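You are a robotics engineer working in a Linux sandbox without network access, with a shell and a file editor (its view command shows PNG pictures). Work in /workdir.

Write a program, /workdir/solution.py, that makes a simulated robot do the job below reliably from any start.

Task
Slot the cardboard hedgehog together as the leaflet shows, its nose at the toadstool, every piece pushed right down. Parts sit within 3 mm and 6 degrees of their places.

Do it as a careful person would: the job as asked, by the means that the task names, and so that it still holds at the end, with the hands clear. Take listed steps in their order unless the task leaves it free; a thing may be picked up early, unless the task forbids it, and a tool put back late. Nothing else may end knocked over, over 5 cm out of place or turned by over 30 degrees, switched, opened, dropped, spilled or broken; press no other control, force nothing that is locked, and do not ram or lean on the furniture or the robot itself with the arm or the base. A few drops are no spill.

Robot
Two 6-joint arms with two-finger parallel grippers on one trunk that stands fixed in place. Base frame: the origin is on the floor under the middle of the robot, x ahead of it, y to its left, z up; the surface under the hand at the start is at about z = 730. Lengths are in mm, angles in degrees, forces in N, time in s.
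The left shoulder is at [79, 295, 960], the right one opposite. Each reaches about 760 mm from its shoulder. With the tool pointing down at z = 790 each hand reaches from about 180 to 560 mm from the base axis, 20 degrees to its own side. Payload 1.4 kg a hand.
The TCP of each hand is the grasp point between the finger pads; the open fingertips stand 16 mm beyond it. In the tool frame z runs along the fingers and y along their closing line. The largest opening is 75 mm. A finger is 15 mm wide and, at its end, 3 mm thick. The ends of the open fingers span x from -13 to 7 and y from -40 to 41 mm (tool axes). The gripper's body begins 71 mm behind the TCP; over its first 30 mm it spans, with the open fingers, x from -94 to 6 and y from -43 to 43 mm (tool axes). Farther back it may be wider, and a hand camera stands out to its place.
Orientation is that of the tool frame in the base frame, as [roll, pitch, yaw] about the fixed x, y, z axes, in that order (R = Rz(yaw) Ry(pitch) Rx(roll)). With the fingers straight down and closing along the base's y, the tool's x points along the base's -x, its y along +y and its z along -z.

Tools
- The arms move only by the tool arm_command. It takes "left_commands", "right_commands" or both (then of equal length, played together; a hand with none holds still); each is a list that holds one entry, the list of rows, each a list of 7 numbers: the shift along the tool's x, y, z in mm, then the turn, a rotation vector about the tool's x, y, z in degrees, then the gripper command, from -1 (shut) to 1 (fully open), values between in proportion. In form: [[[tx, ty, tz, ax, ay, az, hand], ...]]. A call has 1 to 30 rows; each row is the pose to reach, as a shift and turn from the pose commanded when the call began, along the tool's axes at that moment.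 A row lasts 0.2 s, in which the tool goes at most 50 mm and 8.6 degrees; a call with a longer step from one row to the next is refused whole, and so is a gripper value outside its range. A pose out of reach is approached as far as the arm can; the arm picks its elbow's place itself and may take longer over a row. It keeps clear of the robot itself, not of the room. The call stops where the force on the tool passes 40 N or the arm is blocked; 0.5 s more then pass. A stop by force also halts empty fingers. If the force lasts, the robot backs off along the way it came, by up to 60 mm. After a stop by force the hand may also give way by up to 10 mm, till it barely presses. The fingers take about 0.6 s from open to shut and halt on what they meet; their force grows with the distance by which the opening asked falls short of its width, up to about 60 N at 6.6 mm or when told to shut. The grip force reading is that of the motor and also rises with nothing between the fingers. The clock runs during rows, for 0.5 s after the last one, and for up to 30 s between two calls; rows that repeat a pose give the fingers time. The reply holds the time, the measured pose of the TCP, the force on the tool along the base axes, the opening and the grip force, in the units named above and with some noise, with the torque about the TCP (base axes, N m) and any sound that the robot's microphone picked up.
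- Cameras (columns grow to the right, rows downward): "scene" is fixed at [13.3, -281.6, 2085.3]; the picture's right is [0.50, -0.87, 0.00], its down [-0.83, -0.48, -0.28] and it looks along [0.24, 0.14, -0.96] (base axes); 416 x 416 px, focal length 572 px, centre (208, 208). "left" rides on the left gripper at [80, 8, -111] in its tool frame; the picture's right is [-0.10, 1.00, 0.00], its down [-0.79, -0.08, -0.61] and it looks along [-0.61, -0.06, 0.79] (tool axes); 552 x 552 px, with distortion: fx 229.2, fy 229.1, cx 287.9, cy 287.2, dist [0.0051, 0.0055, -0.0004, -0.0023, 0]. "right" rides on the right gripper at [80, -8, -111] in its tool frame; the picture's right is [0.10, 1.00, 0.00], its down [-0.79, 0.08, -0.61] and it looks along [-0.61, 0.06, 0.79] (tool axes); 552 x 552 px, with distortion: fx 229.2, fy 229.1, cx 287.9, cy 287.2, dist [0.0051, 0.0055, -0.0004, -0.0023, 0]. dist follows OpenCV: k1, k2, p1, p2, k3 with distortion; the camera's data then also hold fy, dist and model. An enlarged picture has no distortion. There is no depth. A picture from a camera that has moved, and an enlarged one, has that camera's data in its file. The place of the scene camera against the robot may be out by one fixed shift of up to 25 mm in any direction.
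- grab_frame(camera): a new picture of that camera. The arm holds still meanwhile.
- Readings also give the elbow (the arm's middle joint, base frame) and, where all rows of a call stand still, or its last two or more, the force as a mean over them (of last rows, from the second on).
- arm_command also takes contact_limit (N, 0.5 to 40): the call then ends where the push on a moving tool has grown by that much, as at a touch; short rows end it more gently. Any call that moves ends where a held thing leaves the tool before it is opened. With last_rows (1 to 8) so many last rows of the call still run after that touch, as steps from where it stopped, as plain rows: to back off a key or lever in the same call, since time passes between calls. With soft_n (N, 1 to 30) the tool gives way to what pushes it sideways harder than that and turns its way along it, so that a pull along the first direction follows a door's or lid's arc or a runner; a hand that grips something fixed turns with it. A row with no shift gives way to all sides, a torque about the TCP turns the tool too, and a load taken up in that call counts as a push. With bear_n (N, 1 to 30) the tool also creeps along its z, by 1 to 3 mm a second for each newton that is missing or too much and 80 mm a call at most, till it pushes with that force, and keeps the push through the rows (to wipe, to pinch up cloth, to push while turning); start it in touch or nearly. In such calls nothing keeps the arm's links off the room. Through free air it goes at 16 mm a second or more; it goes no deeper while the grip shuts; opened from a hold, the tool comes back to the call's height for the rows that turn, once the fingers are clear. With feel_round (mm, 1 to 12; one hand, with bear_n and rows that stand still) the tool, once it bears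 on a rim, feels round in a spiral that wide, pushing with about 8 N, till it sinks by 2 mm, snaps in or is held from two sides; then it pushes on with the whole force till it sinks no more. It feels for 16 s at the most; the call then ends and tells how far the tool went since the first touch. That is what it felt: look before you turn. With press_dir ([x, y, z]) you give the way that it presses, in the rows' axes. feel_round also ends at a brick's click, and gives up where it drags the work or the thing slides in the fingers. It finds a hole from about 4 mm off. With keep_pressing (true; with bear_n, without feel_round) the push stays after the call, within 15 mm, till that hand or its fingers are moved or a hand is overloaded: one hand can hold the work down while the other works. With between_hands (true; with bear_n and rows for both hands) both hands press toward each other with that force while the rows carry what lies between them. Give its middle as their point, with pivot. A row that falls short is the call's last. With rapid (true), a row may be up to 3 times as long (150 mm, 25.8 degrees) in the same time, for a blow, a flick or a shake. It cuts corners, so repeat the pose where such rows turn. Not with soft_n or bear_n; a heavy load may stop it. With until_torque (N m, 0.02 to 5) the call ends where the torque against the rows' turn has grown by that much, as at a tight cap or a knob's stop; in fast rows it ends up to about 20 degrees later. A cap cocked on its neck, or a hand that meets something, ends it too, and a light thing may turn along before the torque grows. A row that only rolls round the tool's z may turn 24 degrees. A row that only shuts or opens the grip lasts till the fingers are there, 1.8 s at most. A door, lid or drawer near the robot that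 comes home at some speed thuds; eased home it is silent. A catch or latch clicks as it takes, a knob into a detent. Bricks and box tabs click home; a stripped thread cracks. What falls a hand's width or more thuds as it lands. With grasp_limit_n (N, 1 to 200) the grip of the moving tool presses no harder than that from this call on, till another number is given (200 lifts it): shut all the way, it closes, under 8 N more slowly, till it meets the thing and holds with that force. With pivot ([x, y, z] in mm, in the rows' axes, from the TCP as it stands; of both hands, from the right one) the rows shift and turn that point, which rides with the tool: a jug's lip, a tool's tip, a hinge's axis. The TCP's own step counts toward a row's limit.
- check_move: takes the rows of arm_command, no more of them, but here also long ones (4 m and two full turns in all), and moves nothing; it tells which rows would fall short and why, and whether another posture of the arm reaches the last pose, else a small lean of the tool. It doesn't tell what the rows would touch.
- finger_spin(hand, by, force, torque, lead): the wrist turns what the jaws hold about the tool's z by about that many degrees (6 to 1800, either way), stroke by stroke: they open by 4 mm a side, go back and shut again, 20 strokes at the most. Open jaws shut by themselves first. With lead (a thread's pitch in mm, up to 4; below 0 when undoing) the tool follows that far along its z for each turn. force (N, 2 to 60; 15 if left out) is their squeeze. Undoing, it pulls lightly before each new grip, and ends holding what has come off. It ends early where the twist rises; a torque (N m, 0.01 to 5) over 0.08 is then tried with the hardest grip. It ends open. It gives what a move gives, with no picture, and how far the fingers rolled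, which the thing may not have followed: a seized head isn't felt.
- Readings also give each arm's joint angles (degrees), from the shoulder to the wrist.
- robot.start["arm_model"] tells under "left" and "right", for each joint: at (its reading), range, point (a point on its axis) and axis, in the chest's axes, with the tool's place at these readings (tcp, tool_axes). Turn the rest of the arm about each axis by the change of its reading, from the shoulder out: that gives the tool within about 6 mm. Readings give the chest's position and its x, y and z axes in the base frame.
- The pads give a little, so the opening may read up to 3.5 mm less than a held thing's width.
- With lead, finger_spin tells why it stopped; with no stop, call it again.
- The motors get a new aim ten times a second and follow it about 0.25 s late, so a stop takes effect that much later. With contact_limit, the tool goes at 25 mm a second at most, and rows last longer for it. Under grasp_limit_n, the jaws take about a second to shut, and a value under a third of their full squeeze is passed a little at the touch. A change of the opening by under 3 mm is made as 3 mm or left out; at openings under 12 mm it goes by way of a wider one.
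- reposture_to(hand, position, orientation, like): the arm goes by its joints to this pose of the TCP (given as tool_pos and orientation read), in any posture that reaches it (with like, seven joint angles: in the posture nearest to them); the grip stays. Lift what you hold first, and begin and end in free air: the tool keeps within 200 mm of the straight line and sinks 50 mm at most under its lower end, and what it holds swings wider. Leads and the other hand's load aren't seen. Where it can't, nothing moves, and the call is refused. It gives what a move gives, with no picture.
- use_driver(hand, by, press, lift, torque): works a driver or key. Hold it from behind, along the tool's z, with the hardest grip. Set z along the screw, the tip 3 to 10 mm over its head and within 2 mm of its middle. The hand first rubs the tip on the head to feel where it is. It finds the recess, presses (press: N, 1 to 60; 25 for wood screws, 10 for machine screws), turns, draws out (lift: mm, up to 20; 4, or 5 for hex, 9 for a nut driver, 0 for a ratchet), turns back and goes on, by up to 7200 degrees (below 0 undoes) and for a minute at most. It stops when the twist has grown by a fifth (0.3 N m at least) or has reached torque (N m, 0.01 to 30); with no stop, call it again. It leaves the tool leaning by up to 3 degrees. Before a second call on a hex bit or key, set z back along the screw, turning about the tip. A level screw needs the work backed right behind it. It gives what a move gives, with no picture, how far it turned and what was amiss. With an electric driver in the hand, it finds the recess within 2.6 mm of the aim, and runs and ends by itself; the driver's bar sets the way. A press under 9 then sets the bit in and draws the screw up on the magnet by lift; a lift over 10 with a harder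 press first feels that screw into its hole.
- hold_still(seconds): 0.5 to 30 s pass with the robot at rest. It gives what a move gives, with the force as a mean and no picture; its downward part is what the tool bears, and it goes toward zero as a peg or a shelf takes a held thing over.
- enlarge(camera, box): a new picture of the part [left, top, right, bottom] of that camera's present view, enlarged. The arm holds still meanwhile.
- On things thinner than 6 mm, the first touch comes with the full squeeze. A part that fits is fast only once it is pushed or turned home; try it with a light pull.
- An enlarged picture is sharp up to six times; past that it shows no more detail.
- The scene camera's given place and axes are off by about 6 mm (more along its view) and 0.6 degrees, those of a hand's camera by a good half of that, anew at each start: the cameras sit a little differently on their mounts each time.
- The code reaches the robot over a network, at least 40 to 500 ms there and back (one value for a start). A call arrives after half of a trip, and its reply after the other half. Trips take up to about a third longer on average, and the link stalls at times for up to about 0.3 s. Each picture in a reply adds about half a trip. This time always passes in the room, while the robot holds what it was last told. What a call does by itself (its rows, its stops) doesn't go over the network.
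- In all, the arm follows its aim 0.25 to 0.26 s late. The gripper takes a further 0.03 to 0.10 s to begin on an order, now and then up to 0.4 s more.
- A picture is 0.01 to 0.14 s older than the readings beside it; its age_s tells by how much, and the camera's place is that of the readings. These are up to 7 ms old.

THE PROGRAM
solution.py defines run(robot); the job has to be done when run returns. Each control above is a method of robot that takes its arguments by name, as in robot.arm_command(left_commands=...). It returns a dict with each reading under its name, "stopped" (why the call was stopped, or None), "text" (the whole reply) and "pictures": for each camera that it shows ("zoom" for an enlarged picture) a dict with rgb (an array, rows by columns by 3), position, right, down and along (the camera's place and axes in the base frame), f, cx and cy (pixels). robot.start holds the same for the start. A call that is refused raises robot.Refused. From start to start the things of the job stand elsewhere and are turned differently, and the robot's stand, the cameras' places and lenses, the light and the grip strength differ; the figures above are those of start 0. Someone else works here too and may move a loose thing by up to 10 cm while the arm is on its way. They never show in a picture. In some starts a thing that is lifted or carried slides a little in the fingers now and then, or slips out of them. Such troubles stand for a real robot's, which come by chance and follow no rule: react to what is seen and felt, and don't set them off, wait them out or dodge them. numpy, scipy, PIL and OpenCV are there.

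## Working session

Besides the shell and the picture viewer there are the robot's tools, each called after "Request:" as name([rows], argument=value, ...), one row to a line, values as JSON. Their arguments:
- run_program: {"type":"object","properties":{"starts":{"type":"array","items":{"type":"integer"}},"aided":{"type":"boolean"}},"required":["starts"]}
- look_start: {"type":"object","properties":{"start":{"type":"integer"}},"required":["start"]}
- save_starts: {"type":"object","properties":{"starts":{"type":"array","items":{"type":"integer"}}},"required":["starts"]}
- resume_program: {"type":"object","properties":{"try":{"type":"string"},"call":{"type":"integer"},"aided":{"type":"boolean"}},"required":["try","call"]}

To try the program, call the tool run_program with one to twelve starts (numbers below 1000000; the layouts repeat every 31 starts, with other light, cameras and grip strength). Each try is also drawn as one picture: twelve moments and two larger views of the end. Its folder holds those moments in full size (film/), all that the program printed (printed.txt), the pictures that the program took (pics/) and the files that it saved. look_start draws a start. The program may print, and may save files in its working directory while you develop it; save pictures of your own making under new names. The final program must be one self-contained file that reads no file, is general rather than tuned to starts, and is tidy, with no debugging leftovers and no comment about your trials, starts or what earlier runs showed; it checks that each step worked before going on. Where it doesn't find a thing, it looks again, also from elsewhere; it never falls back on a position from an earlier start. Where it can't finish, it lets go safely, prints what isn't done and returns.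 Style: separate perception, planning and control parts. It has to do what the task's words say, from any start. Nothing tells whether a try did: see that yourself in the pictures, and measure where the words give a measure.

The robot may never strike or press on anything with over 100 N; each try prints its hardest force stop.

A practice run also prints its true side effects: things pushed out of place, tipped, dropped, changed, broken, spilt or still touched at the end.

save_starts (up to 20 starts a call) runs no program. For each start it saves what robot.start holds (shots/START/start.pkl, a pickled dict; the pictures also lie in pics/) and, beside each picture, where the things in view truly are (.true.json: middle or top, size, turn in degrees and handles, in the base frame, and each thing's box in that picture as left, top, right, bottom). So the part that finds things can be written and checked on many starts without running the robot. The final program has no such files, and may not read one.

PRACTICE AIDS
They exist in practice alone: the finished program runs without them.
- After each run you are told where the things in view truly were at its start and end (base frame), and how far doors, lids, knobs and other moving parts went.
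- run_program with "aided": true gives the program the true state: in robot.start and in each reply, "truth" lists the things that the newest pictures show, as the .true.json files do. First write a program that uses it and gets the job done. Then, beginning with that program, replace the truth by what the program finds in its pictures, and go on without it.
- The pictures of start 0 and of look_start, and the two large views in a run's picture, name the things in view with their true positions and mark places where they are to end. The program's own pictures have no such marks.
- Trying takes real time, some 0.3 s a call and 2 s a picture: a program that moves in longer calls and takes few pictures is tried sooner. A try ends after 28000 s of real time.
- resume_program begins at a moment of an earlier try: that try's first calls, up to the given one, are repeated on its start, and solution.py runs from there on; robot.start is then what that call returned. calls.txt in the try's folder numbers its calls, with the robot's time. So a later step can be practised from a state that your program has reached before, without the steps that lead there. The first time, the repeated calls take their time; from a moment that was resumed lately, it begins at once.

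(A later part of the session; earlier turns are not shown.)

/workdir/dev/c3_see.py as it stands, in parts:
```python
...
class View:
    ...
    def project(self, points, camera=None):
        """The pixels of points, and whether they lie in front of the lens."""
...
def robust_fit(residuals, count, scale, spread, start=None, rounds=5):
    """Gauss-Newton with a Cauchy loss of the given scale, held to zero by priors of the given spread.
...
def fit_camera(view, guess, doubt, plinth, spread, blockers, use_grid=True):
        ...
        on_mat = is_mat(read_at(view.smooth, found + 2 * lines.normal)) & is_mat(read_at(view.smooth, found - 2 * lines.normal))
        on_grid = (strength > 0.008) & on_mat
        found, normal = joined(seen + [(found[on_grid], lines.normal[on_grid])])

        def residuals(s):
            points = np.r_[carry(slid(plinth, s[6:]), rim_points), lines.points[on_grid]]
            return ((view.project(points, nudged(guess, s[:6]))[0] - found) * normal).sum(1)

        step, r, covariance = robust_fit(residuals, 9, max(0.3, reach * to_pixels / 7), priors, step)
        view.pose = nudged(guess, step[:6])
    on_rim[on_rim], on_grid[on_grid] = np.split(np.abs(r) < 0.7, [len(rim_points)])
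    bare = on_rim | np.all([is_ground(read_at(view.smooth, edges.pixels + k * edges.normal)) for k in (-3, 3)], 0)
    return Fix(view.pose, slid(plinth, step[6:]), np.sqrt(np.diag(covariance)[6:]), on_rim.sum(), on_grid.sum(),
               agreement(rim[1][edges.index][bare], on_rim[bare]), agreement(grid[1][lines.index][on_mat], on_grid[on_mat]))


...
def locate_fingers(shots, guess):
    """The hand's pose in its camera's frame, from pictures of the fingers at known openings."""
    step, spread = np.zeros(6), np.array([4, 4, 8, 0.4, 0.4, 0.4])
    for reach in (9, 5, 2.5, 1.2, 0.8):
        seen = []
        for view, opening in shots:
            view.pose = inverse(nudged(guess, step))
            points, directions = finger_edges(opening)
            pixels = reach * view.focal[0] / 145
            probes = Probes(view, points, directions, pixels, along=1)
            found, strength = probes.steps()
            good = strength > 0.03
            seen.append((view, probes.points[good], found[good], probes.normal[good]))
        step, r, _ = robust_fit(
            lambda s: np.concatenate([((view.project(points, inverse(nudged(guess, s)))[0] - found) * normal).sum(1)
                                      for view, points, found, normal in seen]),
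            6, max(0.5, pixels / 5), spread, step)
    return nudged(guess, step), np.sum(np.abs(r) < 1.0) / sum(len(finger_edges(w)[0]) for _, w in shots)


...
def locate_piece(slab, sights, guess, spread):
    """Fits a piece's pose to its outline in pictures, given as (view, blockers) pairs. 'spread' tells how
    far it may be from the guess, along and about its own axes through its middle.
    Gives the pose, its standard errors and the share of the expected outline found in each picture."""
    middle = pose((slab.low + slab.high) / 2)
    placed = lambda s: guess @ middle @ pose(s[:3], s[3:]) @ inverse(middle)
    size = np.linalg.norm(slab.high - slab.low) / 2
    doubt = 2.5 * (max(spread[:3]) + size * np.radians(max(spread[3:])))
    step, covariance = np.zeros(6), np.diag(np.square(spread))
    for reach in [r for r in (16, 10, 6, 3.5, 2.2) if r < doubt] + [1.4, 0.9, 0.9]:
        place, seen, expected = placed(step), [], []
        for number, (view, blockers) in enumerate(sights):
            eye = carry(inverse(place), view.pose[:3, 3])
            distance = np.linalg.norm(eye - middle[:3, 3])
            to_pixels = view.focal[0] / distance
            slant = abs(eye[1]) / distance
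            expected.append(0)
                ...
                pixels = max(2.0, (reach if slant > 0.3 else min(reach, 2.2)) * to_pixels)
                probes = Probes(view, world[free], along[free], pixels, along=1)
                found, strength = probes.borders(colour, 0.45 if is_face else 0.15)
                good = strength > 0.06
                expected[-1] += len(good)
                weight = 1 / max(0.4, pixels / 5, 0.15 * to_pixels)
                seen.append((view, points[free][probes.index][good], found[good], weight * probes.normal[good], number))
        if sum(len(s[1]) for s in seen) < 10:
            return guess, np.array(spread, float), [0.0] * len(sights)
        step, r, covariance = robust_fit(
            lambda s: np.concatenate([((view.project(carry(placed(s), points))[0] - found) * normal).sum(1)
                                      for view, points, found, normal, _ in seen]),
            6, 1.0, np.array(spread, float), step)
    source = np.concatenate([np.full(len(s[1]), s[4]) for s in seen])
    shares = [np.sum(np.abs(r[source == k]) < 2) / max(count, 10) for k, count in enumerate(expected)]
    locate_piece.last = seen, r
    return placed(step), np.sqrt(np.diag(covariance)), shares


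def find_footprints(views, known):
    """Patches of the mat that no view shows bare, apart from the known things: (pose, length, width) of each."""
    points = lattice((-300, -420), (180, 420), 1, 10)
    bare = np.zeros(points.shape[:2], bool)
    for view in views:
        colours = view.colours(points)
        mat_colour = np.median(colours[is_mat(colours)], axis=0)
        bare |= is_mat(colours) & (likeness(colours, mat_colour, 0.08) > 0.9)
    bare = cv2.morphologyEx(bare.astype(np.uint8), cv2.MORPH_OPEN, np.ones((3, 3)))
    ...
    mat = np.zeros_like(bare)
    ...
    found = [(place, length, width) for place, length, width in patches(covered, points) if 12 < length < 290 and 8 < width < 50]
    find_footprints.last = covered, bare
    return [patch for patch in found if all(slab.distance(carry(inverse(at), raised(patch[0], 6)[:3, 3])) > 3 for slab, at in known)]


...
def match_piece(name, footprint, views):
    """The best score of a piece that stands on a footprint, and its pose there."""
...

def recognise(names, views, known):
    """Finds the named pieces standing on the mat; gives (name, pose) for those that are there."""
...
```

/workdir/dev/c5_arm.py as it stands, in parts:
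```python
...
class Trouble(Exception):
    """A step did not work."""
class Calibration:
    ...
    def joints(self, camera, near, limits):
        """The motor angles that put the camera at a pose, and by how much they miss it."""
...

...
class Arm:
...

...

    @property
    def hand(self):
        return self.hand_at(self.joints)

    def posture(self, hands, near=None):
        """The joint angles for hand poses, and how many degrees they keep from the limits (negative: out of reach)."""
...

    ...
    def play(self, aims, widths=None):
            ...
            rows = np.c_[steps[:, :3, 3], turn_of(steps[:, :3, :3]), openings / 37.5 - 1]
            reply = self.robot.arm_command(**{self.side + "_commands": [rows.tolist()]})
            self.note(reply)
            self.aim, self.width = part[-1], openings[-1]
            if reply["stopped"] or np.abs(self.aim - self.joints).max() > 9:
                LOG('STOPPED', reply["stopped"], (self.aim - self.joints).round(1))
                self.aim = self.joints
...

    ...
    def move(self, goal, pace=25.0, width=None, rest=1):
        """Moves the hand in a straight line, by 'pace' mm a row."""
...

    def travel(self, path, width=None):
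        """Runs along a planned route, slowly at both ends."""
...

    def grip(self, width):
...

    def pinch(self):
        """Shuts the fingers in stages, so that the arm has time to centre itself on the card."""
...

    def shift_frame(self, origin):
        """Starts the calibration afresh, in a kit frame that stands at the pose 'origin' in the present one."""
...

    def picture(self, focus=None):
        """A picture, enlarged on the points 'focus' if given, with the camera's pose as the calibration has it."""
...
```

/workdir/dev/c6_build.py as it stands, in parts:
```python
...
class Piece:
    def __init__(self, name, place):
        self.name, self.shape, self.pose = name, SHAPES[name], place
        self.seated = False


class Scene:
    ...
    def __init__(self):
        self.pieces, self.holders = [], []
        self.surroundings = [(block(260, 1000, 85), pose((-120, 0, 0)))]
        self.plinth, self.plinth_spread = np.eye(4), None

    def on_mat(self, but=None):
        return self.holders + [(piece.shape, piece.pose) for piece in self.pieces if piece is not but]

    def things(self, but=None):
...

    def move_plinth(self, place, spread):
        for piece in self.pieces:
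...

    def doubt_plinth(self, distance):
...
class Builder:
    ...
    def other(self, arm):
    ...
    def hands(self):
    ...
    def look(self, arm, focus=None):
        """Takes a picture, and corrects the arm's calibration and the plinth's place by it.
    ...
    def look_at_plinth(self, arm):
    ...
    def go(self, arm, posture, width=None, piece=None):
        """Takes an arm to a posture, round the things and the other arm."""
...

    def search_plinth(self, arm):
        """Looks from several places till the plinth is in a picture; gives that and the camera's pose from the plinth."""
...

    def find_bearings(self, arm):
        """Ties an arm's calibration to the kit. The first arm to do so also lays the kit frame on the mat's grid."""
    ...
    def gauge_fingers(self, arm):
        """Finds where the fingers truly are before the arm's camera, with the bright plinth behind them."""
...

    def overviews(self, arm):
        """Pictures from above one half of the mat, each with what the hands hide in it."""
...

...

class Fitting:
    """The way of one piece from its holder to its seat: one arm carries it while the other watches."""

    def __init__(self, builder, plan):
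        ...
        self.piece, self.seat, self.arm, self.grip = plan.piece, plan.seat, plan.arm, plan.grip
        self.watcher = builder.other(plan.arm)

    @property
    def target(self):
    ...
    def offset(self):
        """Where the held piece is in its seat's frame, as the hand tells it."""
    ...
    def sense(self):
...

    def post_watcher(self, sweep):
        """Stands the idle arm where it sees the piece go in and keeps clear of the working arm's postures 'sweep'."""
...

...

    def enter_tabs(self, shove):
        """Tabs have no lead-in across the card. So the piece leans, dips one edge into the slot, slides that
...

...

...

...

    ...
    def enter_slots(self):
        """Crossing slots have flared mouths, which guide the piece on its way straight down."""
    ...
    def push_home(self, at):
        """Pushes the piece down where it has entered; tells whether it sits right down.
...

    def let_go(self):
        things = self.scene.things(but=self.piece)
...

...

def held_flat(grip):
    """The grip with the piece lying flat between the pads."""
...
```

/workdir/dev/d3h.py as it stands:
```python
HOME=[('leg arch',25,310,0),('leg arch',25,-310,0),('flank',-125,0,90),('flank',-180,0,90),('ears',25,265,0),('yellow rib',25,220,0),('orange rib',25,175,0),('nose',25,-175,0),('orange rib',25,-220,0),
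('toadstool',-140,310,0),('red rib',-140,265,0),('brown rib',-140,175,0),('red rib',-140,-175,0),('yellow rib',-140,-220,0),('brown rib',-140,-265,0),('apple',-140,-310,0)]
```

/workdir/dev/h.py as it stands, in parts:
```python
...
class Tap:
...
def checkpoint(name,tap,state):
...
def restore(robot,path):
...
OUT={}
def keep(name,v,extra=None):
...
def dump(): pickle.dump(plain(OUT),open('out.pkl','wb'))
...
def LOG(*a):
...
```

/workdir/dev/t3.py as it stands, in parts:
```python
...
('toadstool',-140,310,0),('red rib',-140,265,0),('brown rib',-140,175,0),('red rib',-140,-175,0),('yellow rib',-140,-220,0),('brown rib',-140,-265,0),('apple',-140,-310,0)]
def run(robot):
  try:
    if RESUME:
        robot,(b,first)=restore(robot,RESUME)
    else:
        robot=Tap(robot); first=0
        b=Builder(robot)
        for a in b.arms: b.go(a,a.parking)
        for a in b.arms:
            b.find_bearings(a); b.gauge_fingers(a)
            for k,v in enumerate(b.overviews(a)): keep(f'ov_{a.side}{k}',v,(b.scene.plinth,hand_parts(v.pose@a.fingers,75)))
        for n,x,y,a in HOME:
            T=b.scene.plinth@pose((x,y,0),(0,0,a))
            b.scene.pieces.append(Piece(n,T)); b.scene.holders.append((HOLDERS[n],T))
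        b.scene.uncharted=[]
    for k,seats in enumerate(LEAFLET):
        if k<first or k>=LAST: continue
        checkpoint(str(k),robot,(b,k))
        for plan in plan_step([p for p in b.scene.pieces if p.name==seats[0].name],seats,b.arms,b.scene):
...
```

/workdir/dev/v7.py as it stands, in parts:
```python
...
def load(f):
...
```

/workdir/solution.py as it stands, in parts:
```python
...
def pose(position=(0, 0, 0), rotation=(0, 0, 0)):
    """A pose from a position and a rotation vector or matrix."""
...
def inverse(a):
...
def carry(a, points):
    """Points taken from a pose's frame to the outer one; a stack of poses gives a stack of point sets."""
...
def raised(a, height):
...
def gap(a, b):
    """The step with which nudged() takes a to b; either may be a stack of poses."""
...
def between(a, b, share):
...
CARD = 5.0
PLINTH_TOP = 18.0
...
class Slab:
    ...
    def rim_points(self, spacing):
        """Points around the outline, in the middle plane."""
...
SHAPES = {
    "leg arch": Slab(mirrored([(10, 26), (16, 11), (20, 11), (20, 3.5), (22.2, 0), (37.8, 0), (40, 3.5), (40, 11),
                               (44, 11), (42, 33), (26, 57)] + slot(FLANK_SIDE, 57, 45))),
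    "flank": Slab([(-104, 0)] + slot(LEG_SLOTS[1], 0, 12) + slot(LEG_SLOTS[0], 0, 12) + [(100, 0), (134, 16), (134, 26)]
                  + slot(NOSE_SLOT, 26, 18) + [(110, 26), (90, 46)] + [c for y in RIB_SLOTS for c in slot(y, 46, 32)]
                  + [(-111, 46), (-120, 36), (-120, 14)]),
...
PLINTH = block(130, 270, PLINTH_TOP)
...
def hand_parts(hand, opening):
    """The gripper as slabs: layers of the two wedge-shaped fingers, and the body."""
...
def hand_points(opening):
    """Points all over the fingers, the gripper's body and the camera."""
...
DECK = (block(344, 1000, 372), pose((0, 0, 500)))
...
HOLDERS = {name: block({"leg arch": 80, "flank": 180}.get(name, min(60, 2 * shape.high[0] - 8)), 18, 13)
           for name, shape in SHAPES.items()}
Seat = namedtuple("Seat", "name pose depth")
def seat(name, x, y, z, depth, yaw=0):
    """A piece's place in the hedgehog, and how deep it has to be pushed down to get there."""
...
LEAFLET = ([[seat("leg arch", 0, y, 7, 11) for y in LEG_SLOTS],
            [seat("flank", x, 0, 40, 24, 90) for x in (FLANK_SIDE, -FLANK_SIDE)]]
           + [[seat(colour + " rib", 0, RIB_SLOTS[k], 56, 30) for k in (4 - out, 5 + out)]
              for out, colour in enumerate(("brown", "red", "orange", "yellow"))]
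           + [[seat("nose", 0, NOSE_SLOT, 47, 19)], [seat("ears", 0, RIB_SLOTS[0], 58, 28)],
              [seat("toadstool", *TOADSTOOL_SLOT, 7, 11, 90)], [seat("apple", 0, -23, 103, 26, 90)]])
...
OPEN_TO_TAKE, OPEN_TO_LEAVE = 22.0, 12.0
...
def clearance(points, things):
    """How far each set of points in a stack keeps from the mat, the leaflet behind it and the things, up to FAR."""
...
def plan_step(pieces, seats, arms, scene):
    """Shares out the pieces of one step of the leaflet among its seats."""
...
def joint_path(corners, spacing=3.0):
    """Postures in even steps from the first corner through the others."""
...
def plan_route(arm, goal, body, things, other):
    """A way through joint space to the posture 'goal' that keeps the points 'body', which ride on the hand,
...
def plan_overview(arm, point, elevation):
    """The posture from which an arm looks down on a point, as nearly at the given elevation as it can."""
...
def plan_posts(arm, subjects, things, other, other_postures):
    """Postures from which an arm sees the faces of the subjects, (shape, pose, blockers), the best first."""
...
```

```bash
cd /workdir; python3 - <<'E'
import json,glob,numpy as np
for s in range(31):
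    f=sorted(glob.glob(f'shots/{s}/pics/*scene*.true.json'))[0]
    th=json.load(open(f))['things']
    a=[t for t in th if t['name']=='leg arch'][0]['centre']
    print(s,[(np.array(t['centre'])-a+[25,310,0]).round(1)[:2].tolist()+[t['yaw']] for t in th if 'flank' in t['name']],len(th))
E
python3 dev/d4.py -v runs/027_start{13,3,11,30} | grep flank
```

```text
0 [[-125.0, 7.0, -90.0], [-180.0, 7.0, -90.0]] 16
1 [[-125.0, 7.0, -90.0], [-180.0, 7.0, -90.0]] 16
2 [[-125.0, 7.0, -90.0], [-180.0, 7.0, -90.0]] 16
3 [[-125.0, 7.0, -90.0], [-180.0, 7.0, -90.0]] 16
4 [[-125.0, 7.0, -90.0], [-180.0, 7.0, -90.0]] 16
5 [[-125.0, 7.0, -90.0], [-180.0, 7.0, -90.0]] 16
6 [[-125.0, 7.0, -90.0], [-180.0, 7.0, -90.0]] 16
7 [[-125.0, 7.0, -90.0], [-180.0, 7.0, -90.0]] 16
8 [[-125.0, 7.0, -90.0], [-180.0, 7.0, -90.0]] 16
9 [[-125.0, 7.0, -90.0], [-180.0, 7.0, -90.0]] 16
10 [[-125.0, 7.0, -90.0], [-180.0, 7.0, -90.0]] 16
11 [[-125.0, 7.0, -90.0], [-180.0, 7.0, -90.0]] 16
12 [[-125.0, 7.0, -90.0], [-180.0, 7.0, -90.0]] 16
13 [[-125.0, 7.0, -90.0], [-180.0, 7.0, -90.0]] 16
14 [[-125.0, 7.0, -90.0], [-180.0, 7.0, -90.0]] 16
15 [[-125.0, 7.0, -90.0], [-180.0, 7.0, -90.0]] 16
16 [[-125.0, 7.0, -90.0], [-180.0, 7.0, -90.0]] 16
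17 [[-125.0, 7.0, -90.0], [-180.0, 7.0, -90.0]] 16
18 [[-125.0, 7.0, -90.0], [-180.0, 7.0, -90.0]] 16
19 [[-125.0, 7.0, -90.0], [-180.0, 7.0, -90.0]] 16
20 [[-125.0, 7.0, -90.0], [-180.0, 7.0, -90.0]] 16
21 [[-125.0, 7.0, -90.0], [-180.0, 7.0, -90.0]] 16
22 [[-125.0, 7.0, -90.0], [-180.0, 7.0, -90.0]] 16
23 [[-125.0, 7.0, -90.0], [-180.0, 7.0, -90.0]] 16
24 [[-125.0, 7.0, -90.0], [-180.0, 7.0, -90.0]] 16
25 [[-125.0, 7.0, -90.0], [-180.0, 7.0, -90.0]] 16
26 [[-125.0, 7.0, -90.0], [-180.0, 7.0, -90.0]] 16
27 [[-125.0, 7.0, -90.0], [-180.0, 7.0, -90.0]] 16
28 [[-125.0, 7.0, -90.0], [-180.0, 7.0, -90.0]] 16
29 [[-125.0, 7.0, -90.0], [-180.0, 7.0, -90.0]] 16
30 [[-125.0, 7.0, -90.0], [-180.0, 7.0, -90.0]] 16
   flank       [ 1.1 -2.1 -0. ] [ 0.1 -0.5 -0. ] [0.  0.6 0.  0.  0.  0.  0.6 0.  0.  0. ]
   flank       [ 1.5 -4.6 -0. ] [ 0.4 -5.4 -0.1] [0.6 0.6 0.6 0.4 0.  0.6 0.6 0.6 0.4 0. ]
   flank       [ 1.1 -0.6 -0. ] [ 0.1 -0.4 -0. ] [0.7 0.6 0.6 0.6 0.  0.7 0.5 0.7 0.6 0. ]
   flank       [ 0.6 -2.1 -0. ] [ 0.2 -0.5 -0.1] [0.  0.7 0.  0.  0.  0.  0.7 0.  0.  0. ]
   flank       [ 0.4 -4.5 -0. ] [ 0.3 -5.2 -0. ] [0.6 0.6 0.6 0.5 0.  0.7 0.6 0.6 0.4 0. ]
   flank       [-0.1 -2.5 -0. ] [ 0.  -0.4 -0. ] [0.6 0.6 0.  0.  0.  0.  0.6 0.  0.  0. ]
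   flank       [-1.1 -2.4 -0. ] [ 0.2 -3.5 -1.6] [0.  0.4 0.  0.  0.  0.  0.3 0.  0.  0. ]
   flank       [ 0.9 -4.4 -0. ] [ 0.1 -5.1 -0.1] [0.7 0.7 0.6 0.4 0.  0.7 0.7 0.6 0.6 0. ]
```

```bash
cd /workdir; cp -r dev dev_bak_027; python3 - <<'E'
s=open('dev/c3_see.py').read()
i=s.index('def recognise')
s=s[:i]+'''def recognise(names, sights, known):
    """Finds the named pieces standing on the mat, apart from the known things; gives (name, pose) of each."""
    views = [view for view, _ in sights]
    table = [{name: match_piece(name, footprint, views) for name in set(names)} for footprint in find_footprints(views, known)]
    scores = np.array([[row[name][0] for name in names] for row in table]).reshape(-1, len(names))
    rough = [(names[k], table[i][names[k]][1]) for i, k in zip(*linear_sum_assignment(-scores)) if scores[i, k] > 0.12]
    found = []
    for name, place in rough:
        things = known + [(HOLDERS[n], p) for n, p in rough] + [(SHAPES[n], p) for n, p in rough if p is not place]
        spread = [1.5, 1.5, 0.1, 0.1, 0.1, 80 / SHAPES[name].high[0]]
        found.append((name, locate_piece(SHAPES[name], [(view, things + hands) for view, hands in sights], place, spread)[0]))
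    return found
'''
s=s.replace("    find_footprints.last = covered, bare\n","")
s=s.replace("return guess, np.array(spread, float), [0.0] * len(sights)","return guess, [0.0] * len(sights)")
s=s.replace("step, covariance = np.zeros(6), np.diag(np.square(spread))","step = np.zeros(6)")
s=s.replace('''        step, r, covariance = robust_fit(
            lambda s: np.concatenate([((view.project(carry(placed(s)''','''        step, r, _ = robust_fit(
            lambda s: np.concatenate([((view.project(carry(placed(s)''')
s=s.replace("    return placed(step), np.sqrt(np.diag(covariance)), shares","    return placed(step), shares")
s=s.replace("Gives the pose, its standard errors and the share","Gives the pose and the share")
s=s.replace("    locate_piece.last = seen, r\n","    LOG.last = seen, r\n")
open('dev/c3_see.py','w').write(s)

s=open('dev/c5_arm.py').read()
s=s.replace('''            reply = self.robot.arm_command(**{self.side + "_commands": [rows.tolist()]})
''','''            try:
                reply = self.robot.arm_command(**{self.side + "_commands": [rows.tolist()]})
            except self.robot.Refused as reason:
                raise Trouble(f"a move of the {self.side} arm was refused: {reason}") from reason
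''')
s=s.replace('''    def shift_frame(self''','''    @property
    def holds_card(self):
        return self.width == 0 and 2.5 < self.opening < 6.5

    def shift_frame(self''')
open('dev/c5_arm.py','w').write(s)

s=open('dev/c6_build.py').read()
s=s.replace('''        self.name, self.shape, self.pose = name, SHAPES[name], place
        self.seated = False
''','''        self.name, self.shape = name, SHAPES[name]
        self.pose = self.home = place
        self.seated = False
''')
s=s.replace('''        self.pieces, self.holders = [], []
''','''        self.pieces = []
''')
s=s.replace('''        return self.holders + [(piece.shape, piece.pose) for piece in self.pieces if piece is not but]
''','''        holders = [(HOLDERS[piece.name], piece.home) for piece in self.pieces]
        return holders + [(piece.shape, piece.pose) for piece in self.pieces if piece is not but]
''')
s=s.replace('''    def move_plinth(self''','''    def missing(self):
        """The names of the pieces that the hedgehog still lacks."""
        return [seat.name for step in LEAFLET for seat in step][sum(piece.seated for piece in self.pieces):]

    def move_plinth(self''')
i=s.index('    def overviews(self, arm):')
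s=s[:i]+'''    def overviews(self, arm, shift):
        """Pictures from above one half of the mat, each with what the hands hide in it."""
        sights = []
        for y, elevation in ((40, 64), (40, 48), (130, 64), (220, 64), (310, 64)):
            self.go(arm, plan_overview(arm, (-60, (y + shift) * arm.outward, 0), elevation - abs(shift) / 5), 75)
            sights.append((self.look(arm), self.hands()))
        self.park(arm)
        return [sight for sight in sights if sight[0]]

    def survey(self):
        """Finds the pieces that are still to be fitted; looks from further places while any is missing."""
        scene, sights = self.scene, []
        wanted, seated = scene.missing(), [piece for piece in scene.pieces if piece.seated]
        for shift in (0, 45, -30):
            for arm in self.arms:
                sights += self.overviews(arm, shift)
            found = recognise(wanted, sights, [(PLINTH, scene.plinth)] + [(piece.shape, piece.pose) for piece in seated])
            LOG('survey', len(sights), len(found), [(n, gap(np.eye(4), inverse(scene.plinth) @ p)[[0,1,5]].round().astype(int).tolist()) for n, p in found])
            for k,(v,bl) in enumerate(sights): keep(f'ov_{len(OUT):03d}',v,(scene.plinth,bl))
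            if len(found) == len(wanted):
                break
        scene.pieces = seated + [Piece(name, place) for name, place in found]
        scene.surroundings = [(DECK[0], inverse(between(*(arm.calibration.kit for arm in self.arms), 0.5)) @ DECK[1])]

    def measure(self, piece, arms, spread, shifts=()):
        """Refines a piece's pose by close-ups, trying it also as shifted along its own axes.
        Gives the share of its outline that each picture showed."""
        corners = carry(piece.pose, piece.shape.rim_points(20))
        sights = [(arm.picture(corners), self.scene.things(but=piece) + self.hands()) for arm in arms]
        before = piece.pose
        fits = [locate_piece(piece.shape, sights, piece.pose @ pose(shift), spread) for shift in ((0, 0, 0), *shifts)]
        piece.pose, shares = max(fits, key=lambda fit: sum(fit[1]) + 0.04 * (fit is fits[0]))
        LOG('measure', piece.name, gap(np.eye(4), inverse(before) @ piece.pose).round(1), np.round(shares, 2), [(gap(np.eye(4), inverse(before) @ p)[:3].round(1).tolist(), np.round(s, 2).tolist()) for p, s in fits if np.abs(gap(p, piece.pose)[:3]).max() > 1])
        for k,(v,bl) in enumerate(sights): keep(f'{len(OUT):03d}_{piece.name}',v,(piece.name,piece.pose,before,spread,bl))
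        return shares

    def get_ready(self):
        for arm in self.arms:
            self.park(arm)
        for arm in self.arms:
            self.find_bearings(arm)
            self.park(arm)
        self.survey()
        for arm in self.arms:
            self.gauge_fingers(arm)
            self.park(arm)

    def fill(self, seats):
        """Fills the first of the seats that are left in a step of the leaflet. After a mishap it starts afresh."""
        name = seats[0].name
        for tries_left in (3, 2, 1, 0):
            pieces = [piece for piece in self.scene.pieces if piece.name == name and not piece.seated]
            if not pieces:
                raise Trouble(f"no {name} stands on the mat")
            plan = plan_step(pieces, seats, self.arms, self.scene)[0]
            if plan.arm is None:
                raise Trouble(f"there is no room to grip the {name}")
            LOG('=====', plan.piece.name, plan.arm.side, round(plan.score,1), carry(plan.grip,(0,0,16)).round(), plan.grip[:3,2].round(2))
            fitting = Fitting(self, plan)
            try:
                return fitting.run()
            except Trouble as trouble:
                LOG('MISHAP', trouble)
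                fitting.abandon()
                if not tries_left:
                    raise
                print(f"Trying again, because {trouble}.")
            self.withdraw()
            self.scene.doubt_plinth(3.0)
            self.survey()

    def withdraw(self):
        """Parks both arms, the one further from the plinth first."""
        for arm in sorted(self.arms, key=lambda arm: -np.linalg.norm(arm.hand[:3, 3])):
            self.park(arm)


'''+s[s.index('class Fitting:'):]
s=s.replace('''    def search_plinth(self''','''    def park(self, arm):
        self.go(arm, arm.parking)

    def search_plinth(self''')
s=s.replace('''        self.watcher = builder.other(plan.arm)
''','''        self.watcher = builder.other(plan.arm)
        self.carrying = False
''')
i=s.index('    def post_watcher'); j=s.index('    def enter_tabs')
s=s[:i]+'''    def post_watcher(self, sweep, elsewhere=False):
        """Stands the idle arm where it sees the piece go in and keeps clear of the working arm's postures 'sweep'."""
        watcher, shape, things = self.watcher, self.piece.shape, self.scene.things(but=self.piece)
        hover = raised(self.target, self.seat.depth + 16)
        subjects = [(shape, hover, things + hand_parts(hover @ self.grip, CARD)), (shape, self.target, things)]
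        posts = plan_posts(watcher, subjects, self.scene.things(), self.arm, sweep)
        for posture in [post for post in posts if not elsewhere or np.abs(post - watcher.joints).max() > 15][:6]:
            path = plan_route(watcher, posture, hand_points(watcher.opening), self.scene.things(), self.arm)
            if path is not None:
                watcher.travel(path, width=OPEN_TO_LEAVE)
                LOG('post', watcher.side, watcher.hand[:3,3].round(), watcher.hand[:3,2].round(2), watcher.joints.round())
                if self.builder.look(watcher):
                    return True
        return False

    def take(self):
        """Picks the piece up from where it stands."""
        builder, arm, piece = self.builder, self.arm, self.piece
        builder.go(arm, arm.posture(raised(piece.pose, 45) @ self.grip)[0], OPEN_TO_TAKE)
        sideways = [(0, y, 0) for y in (-3, 3, -6, 6)]
        if not builder.look(arm) or builder.measure(piece, [arm], [2, 2, 0.3, 1.5, 0.3, 1.5], sideways)[0] < 0.25:
            raise Trouble(f"the {piece.name} isn't seen where it stood")
        arm.move(raised(piece.pose, 8) @ self.grip, pace=10)
        builder.look(arm)
        arm.move(piece.pose @ self.grip, pace=4)
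        arm.pinch()
        if not arm.holds_card:
            raise Trouble(f"the fingers missed the {piece.name}")
        builder.look(arm)
        LOG('took', gap(self.grip, inverse(piece.pose) @ arm.hand).round(1), arm.opening, arm.force)
        self.grip, self.carrying = held_flat(inverse(piece.pose) @ arm.hand), True
        arm.move(raised(arm.hand, 35), pace=5)

    def bring(self):
        """Carries the piece to just above its seat."""
        self.offset()
        self.builder.go(self.arm, self.arm.posture(raised(self.target, self.seat.depth + 16) @ self.grip)[0], piece=self.piece)
        self.offset()

    def check_grip(self):
        """Measures how the piece sits in the fingers, and where the plinth is; tells whether that worked."""
        if not self.arm.holds_card:
            raise Trouble(f"the {self.piece.name} has slipped out of the fingers")
        self.scene.doubt_plinth(1.0)
        self.builder.look_at_plinth(self.watcher)
        for slide in (2, 6):
            self.sense()
            shares = self.builder.measure(self.piece, [self.watcher, self.arm], [slide, 0.5, slide, 0.3, slide, 0.3])
            if shares[0] > 0.35 and shares[1] > 0.2:
                self.grip = inverse(self.piece.pose) @ self.arm.hand
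                return True
        self.offset()
        return False

'''+s[j:]
i=s.index('    def let_go(self):'); j=s.index('def held_flat')
s=s[:i]+'''    def insert(self):
        """Gets the held piece down into its seat, lifting it and measuring afresh where that fails."""
        depth = self.seat.depth
        for attempt in range(5):
            if not self.check_grip():
                LOG('REPOST')
                self.post_watcher(self.arm.posture(np.array([self.piece.pose, self.target]) @ self.grip)[0], elsewhere=True)
                continue
            at = self.enter_tabs(0.9 + 0.3 * attempt) if self.seat.pose[2, 3] < PLINTH_TOP else self.enter_slots()
            if at[2] < depth / 2 and self.push_home(at):
                return
            LOG('RETRY')
            self.scene.doubt_plinth(3.0)
            self.lift_clear()
        raise Trouble(f"the {self.piece.name} won't go in")

    def lift_clear(self):
        self.arm.move(raised(self.arm.hand, max(self.seat.depth + 14 - self.offset()[2], 0)), pace=4)
        self.offset()

    def let_go(self):
        things = self.scene.things(but=self.piece)
        width = max((OPEN_TO_LEAVE, 16, 20), key=lambda w: min((w - CARD) / 2, clearance(carry(self.arm.hand, hand_points(w)), things)))
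        self.arm.grip(width)
        self.carrying = False
        self.arm.move(raised(self.arm.hand, 45), pace=7)

    def sits_right(self):
        """Looks whether the piece, now free, is right down in its seat."""
        self.piece.pose = self.target
        self.scene.doubt_plinth(1.0)
        self.builder.look_at_plinth(self.watcher)
        self.builder.look(self.arm)
        self.piece.pose = self.target
        shares = self.builder.measure(self.piece, [self.watcher, self.arm], [0.7, 0.5, 2, 0.7, 1, 0.5], [(0, 0, 6)])
        off = gap(self.target, self.piece.pose)
        LOG('SITS', self.piece.name, off.round(1), np.round(shares, 2))
        return max(shares) > 0.25 and off[2] < 3 and np.abs(off[3:]).max() < 6

    def run(self):
        arm, piece = self.arm, self.piece
        stations = [piece.pose, raised(piece.pose, 60), raised(self.target, self.seat.depth + 40), self.target]
        stations = arm.posture(np.array(stations) @ self.grip)[0]
        posted = self.post_watcher(joint_path([arm.joints, stations[1], *stations], 8))
        if not posted:
            self.builder.park(self.watcher)
        for _ in range(3):
            self.take()
            self.bring()
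            posted = posted or self.post_watcher(joint_path([arm.joints, stations[-1]], 8))
            if not posted:
                raise Trouble("there is no place to watch from")
            self.insert()
            self.let_go()
            if self.sits_right():
                piece.pose, piece.seated = self.target, True
                return
        raise Trouble(f"the {piece.name} doesn't sit right")

    def abandon(self):
        """Frees the hand after a mishap; a piece that it holds goes back into its holder."""
        if self.carrying and self.arm.holds_card:
            self.lift_clear()
            self.seat = Seat(self.piece.name, inverse(self.scene.plinth) @ self.piece.home, HOLDERS[self.piece.name].high[2])
            self.builder.park(self.watcher)
            self.bring()
            self.sense()
            self.enter_tabs(1.5)
        if self.arm.hand[2, 3] < 200:
            self.let_go()


'''+s[j:]
open('dev/c6_build.py','w').write(s)
open('dev/c7_run.py','w').write('''

def run(robot):
    builder = Builder(robot)
    try:
        builder.get_ready()
        for seats in LEAFLET:
            for k in range(len(seats)):
                builder.fill(seats[k:])
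    except Trouble as trouble:
        print(f"Stopped, because {trouble}.")
    try:
        builder.withdraw()
    except Trouble as trouble:
        print(f"The hands are not parked, because {trouble}.")
    missing = builder.scene.missing()
    print("Not fitted: " + ", ".join(missing) if missing else "The hedgehog is complete.")
''')
open('dev/t3.py','w').write('''
_run=run
_fill=Builder.fill
def _f(self,seats):
    checkpoint(str(sum(p.seated for p in self.scene.pieces)),self.arms[0].robot,self)
    return _fill(self,seats)
Builder.fill=_f
def run(robot):
  try:
    if RESUME:
        robot,b=restore(robot,RESUME)
        todo=[seats[k:] for seats in LEAFLET for k in range(len(seats))]
        for seats in todo[sum(p.seated for p in b.scene.pieces):LAST]: b.fill(seats)
        b.withdraw()
    else: _run(Tap(robot))
  finally:
    dump(); sys.stdout.flush()
RESUME=None
LAST=99
''')
E
dev/mk.sh dev/h.py dev/t3.py; python3 -m pyflakes solution.py 2>/dev/null | head -20; cat dev/st.py
```

```text
import re,sys,glob
import numpy as np
def nums(s): return [float(x) for x in re.findall(r'-?\d+\.?\d*(?:e-?\d+)?',s)]
for f in sys.argv[1:]:
    L=open(f+'/log.txt').read().split('\n'); cur=None; state=0; out=[]
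    for l in L:
        if l.startswith('====='): cur=' '.join(l.split()[1:4]); state=0
        if l.startswith('took'): state=1
        if l.startswith('RETRY'): out.append(f'{cur}: RETRY')
        if l.startswith('measure'):
            parts=re.findall(r'\[([^\]]*)\]',l); g=np.array(nums(parts[0])); sh=nums(parts[2])
            kind='hold' if len(sh)==2 else ('holder' if state==0 else 'seated')
            if np.abs(g[:3]).max()>1.8 or np.abs(g[3:]).max()>1.8 or min(sh)<0.4: out.append(f'{cur}: {kind} {g} {sh}')
    print(f[-7:],*out,sep='\n   ')
```

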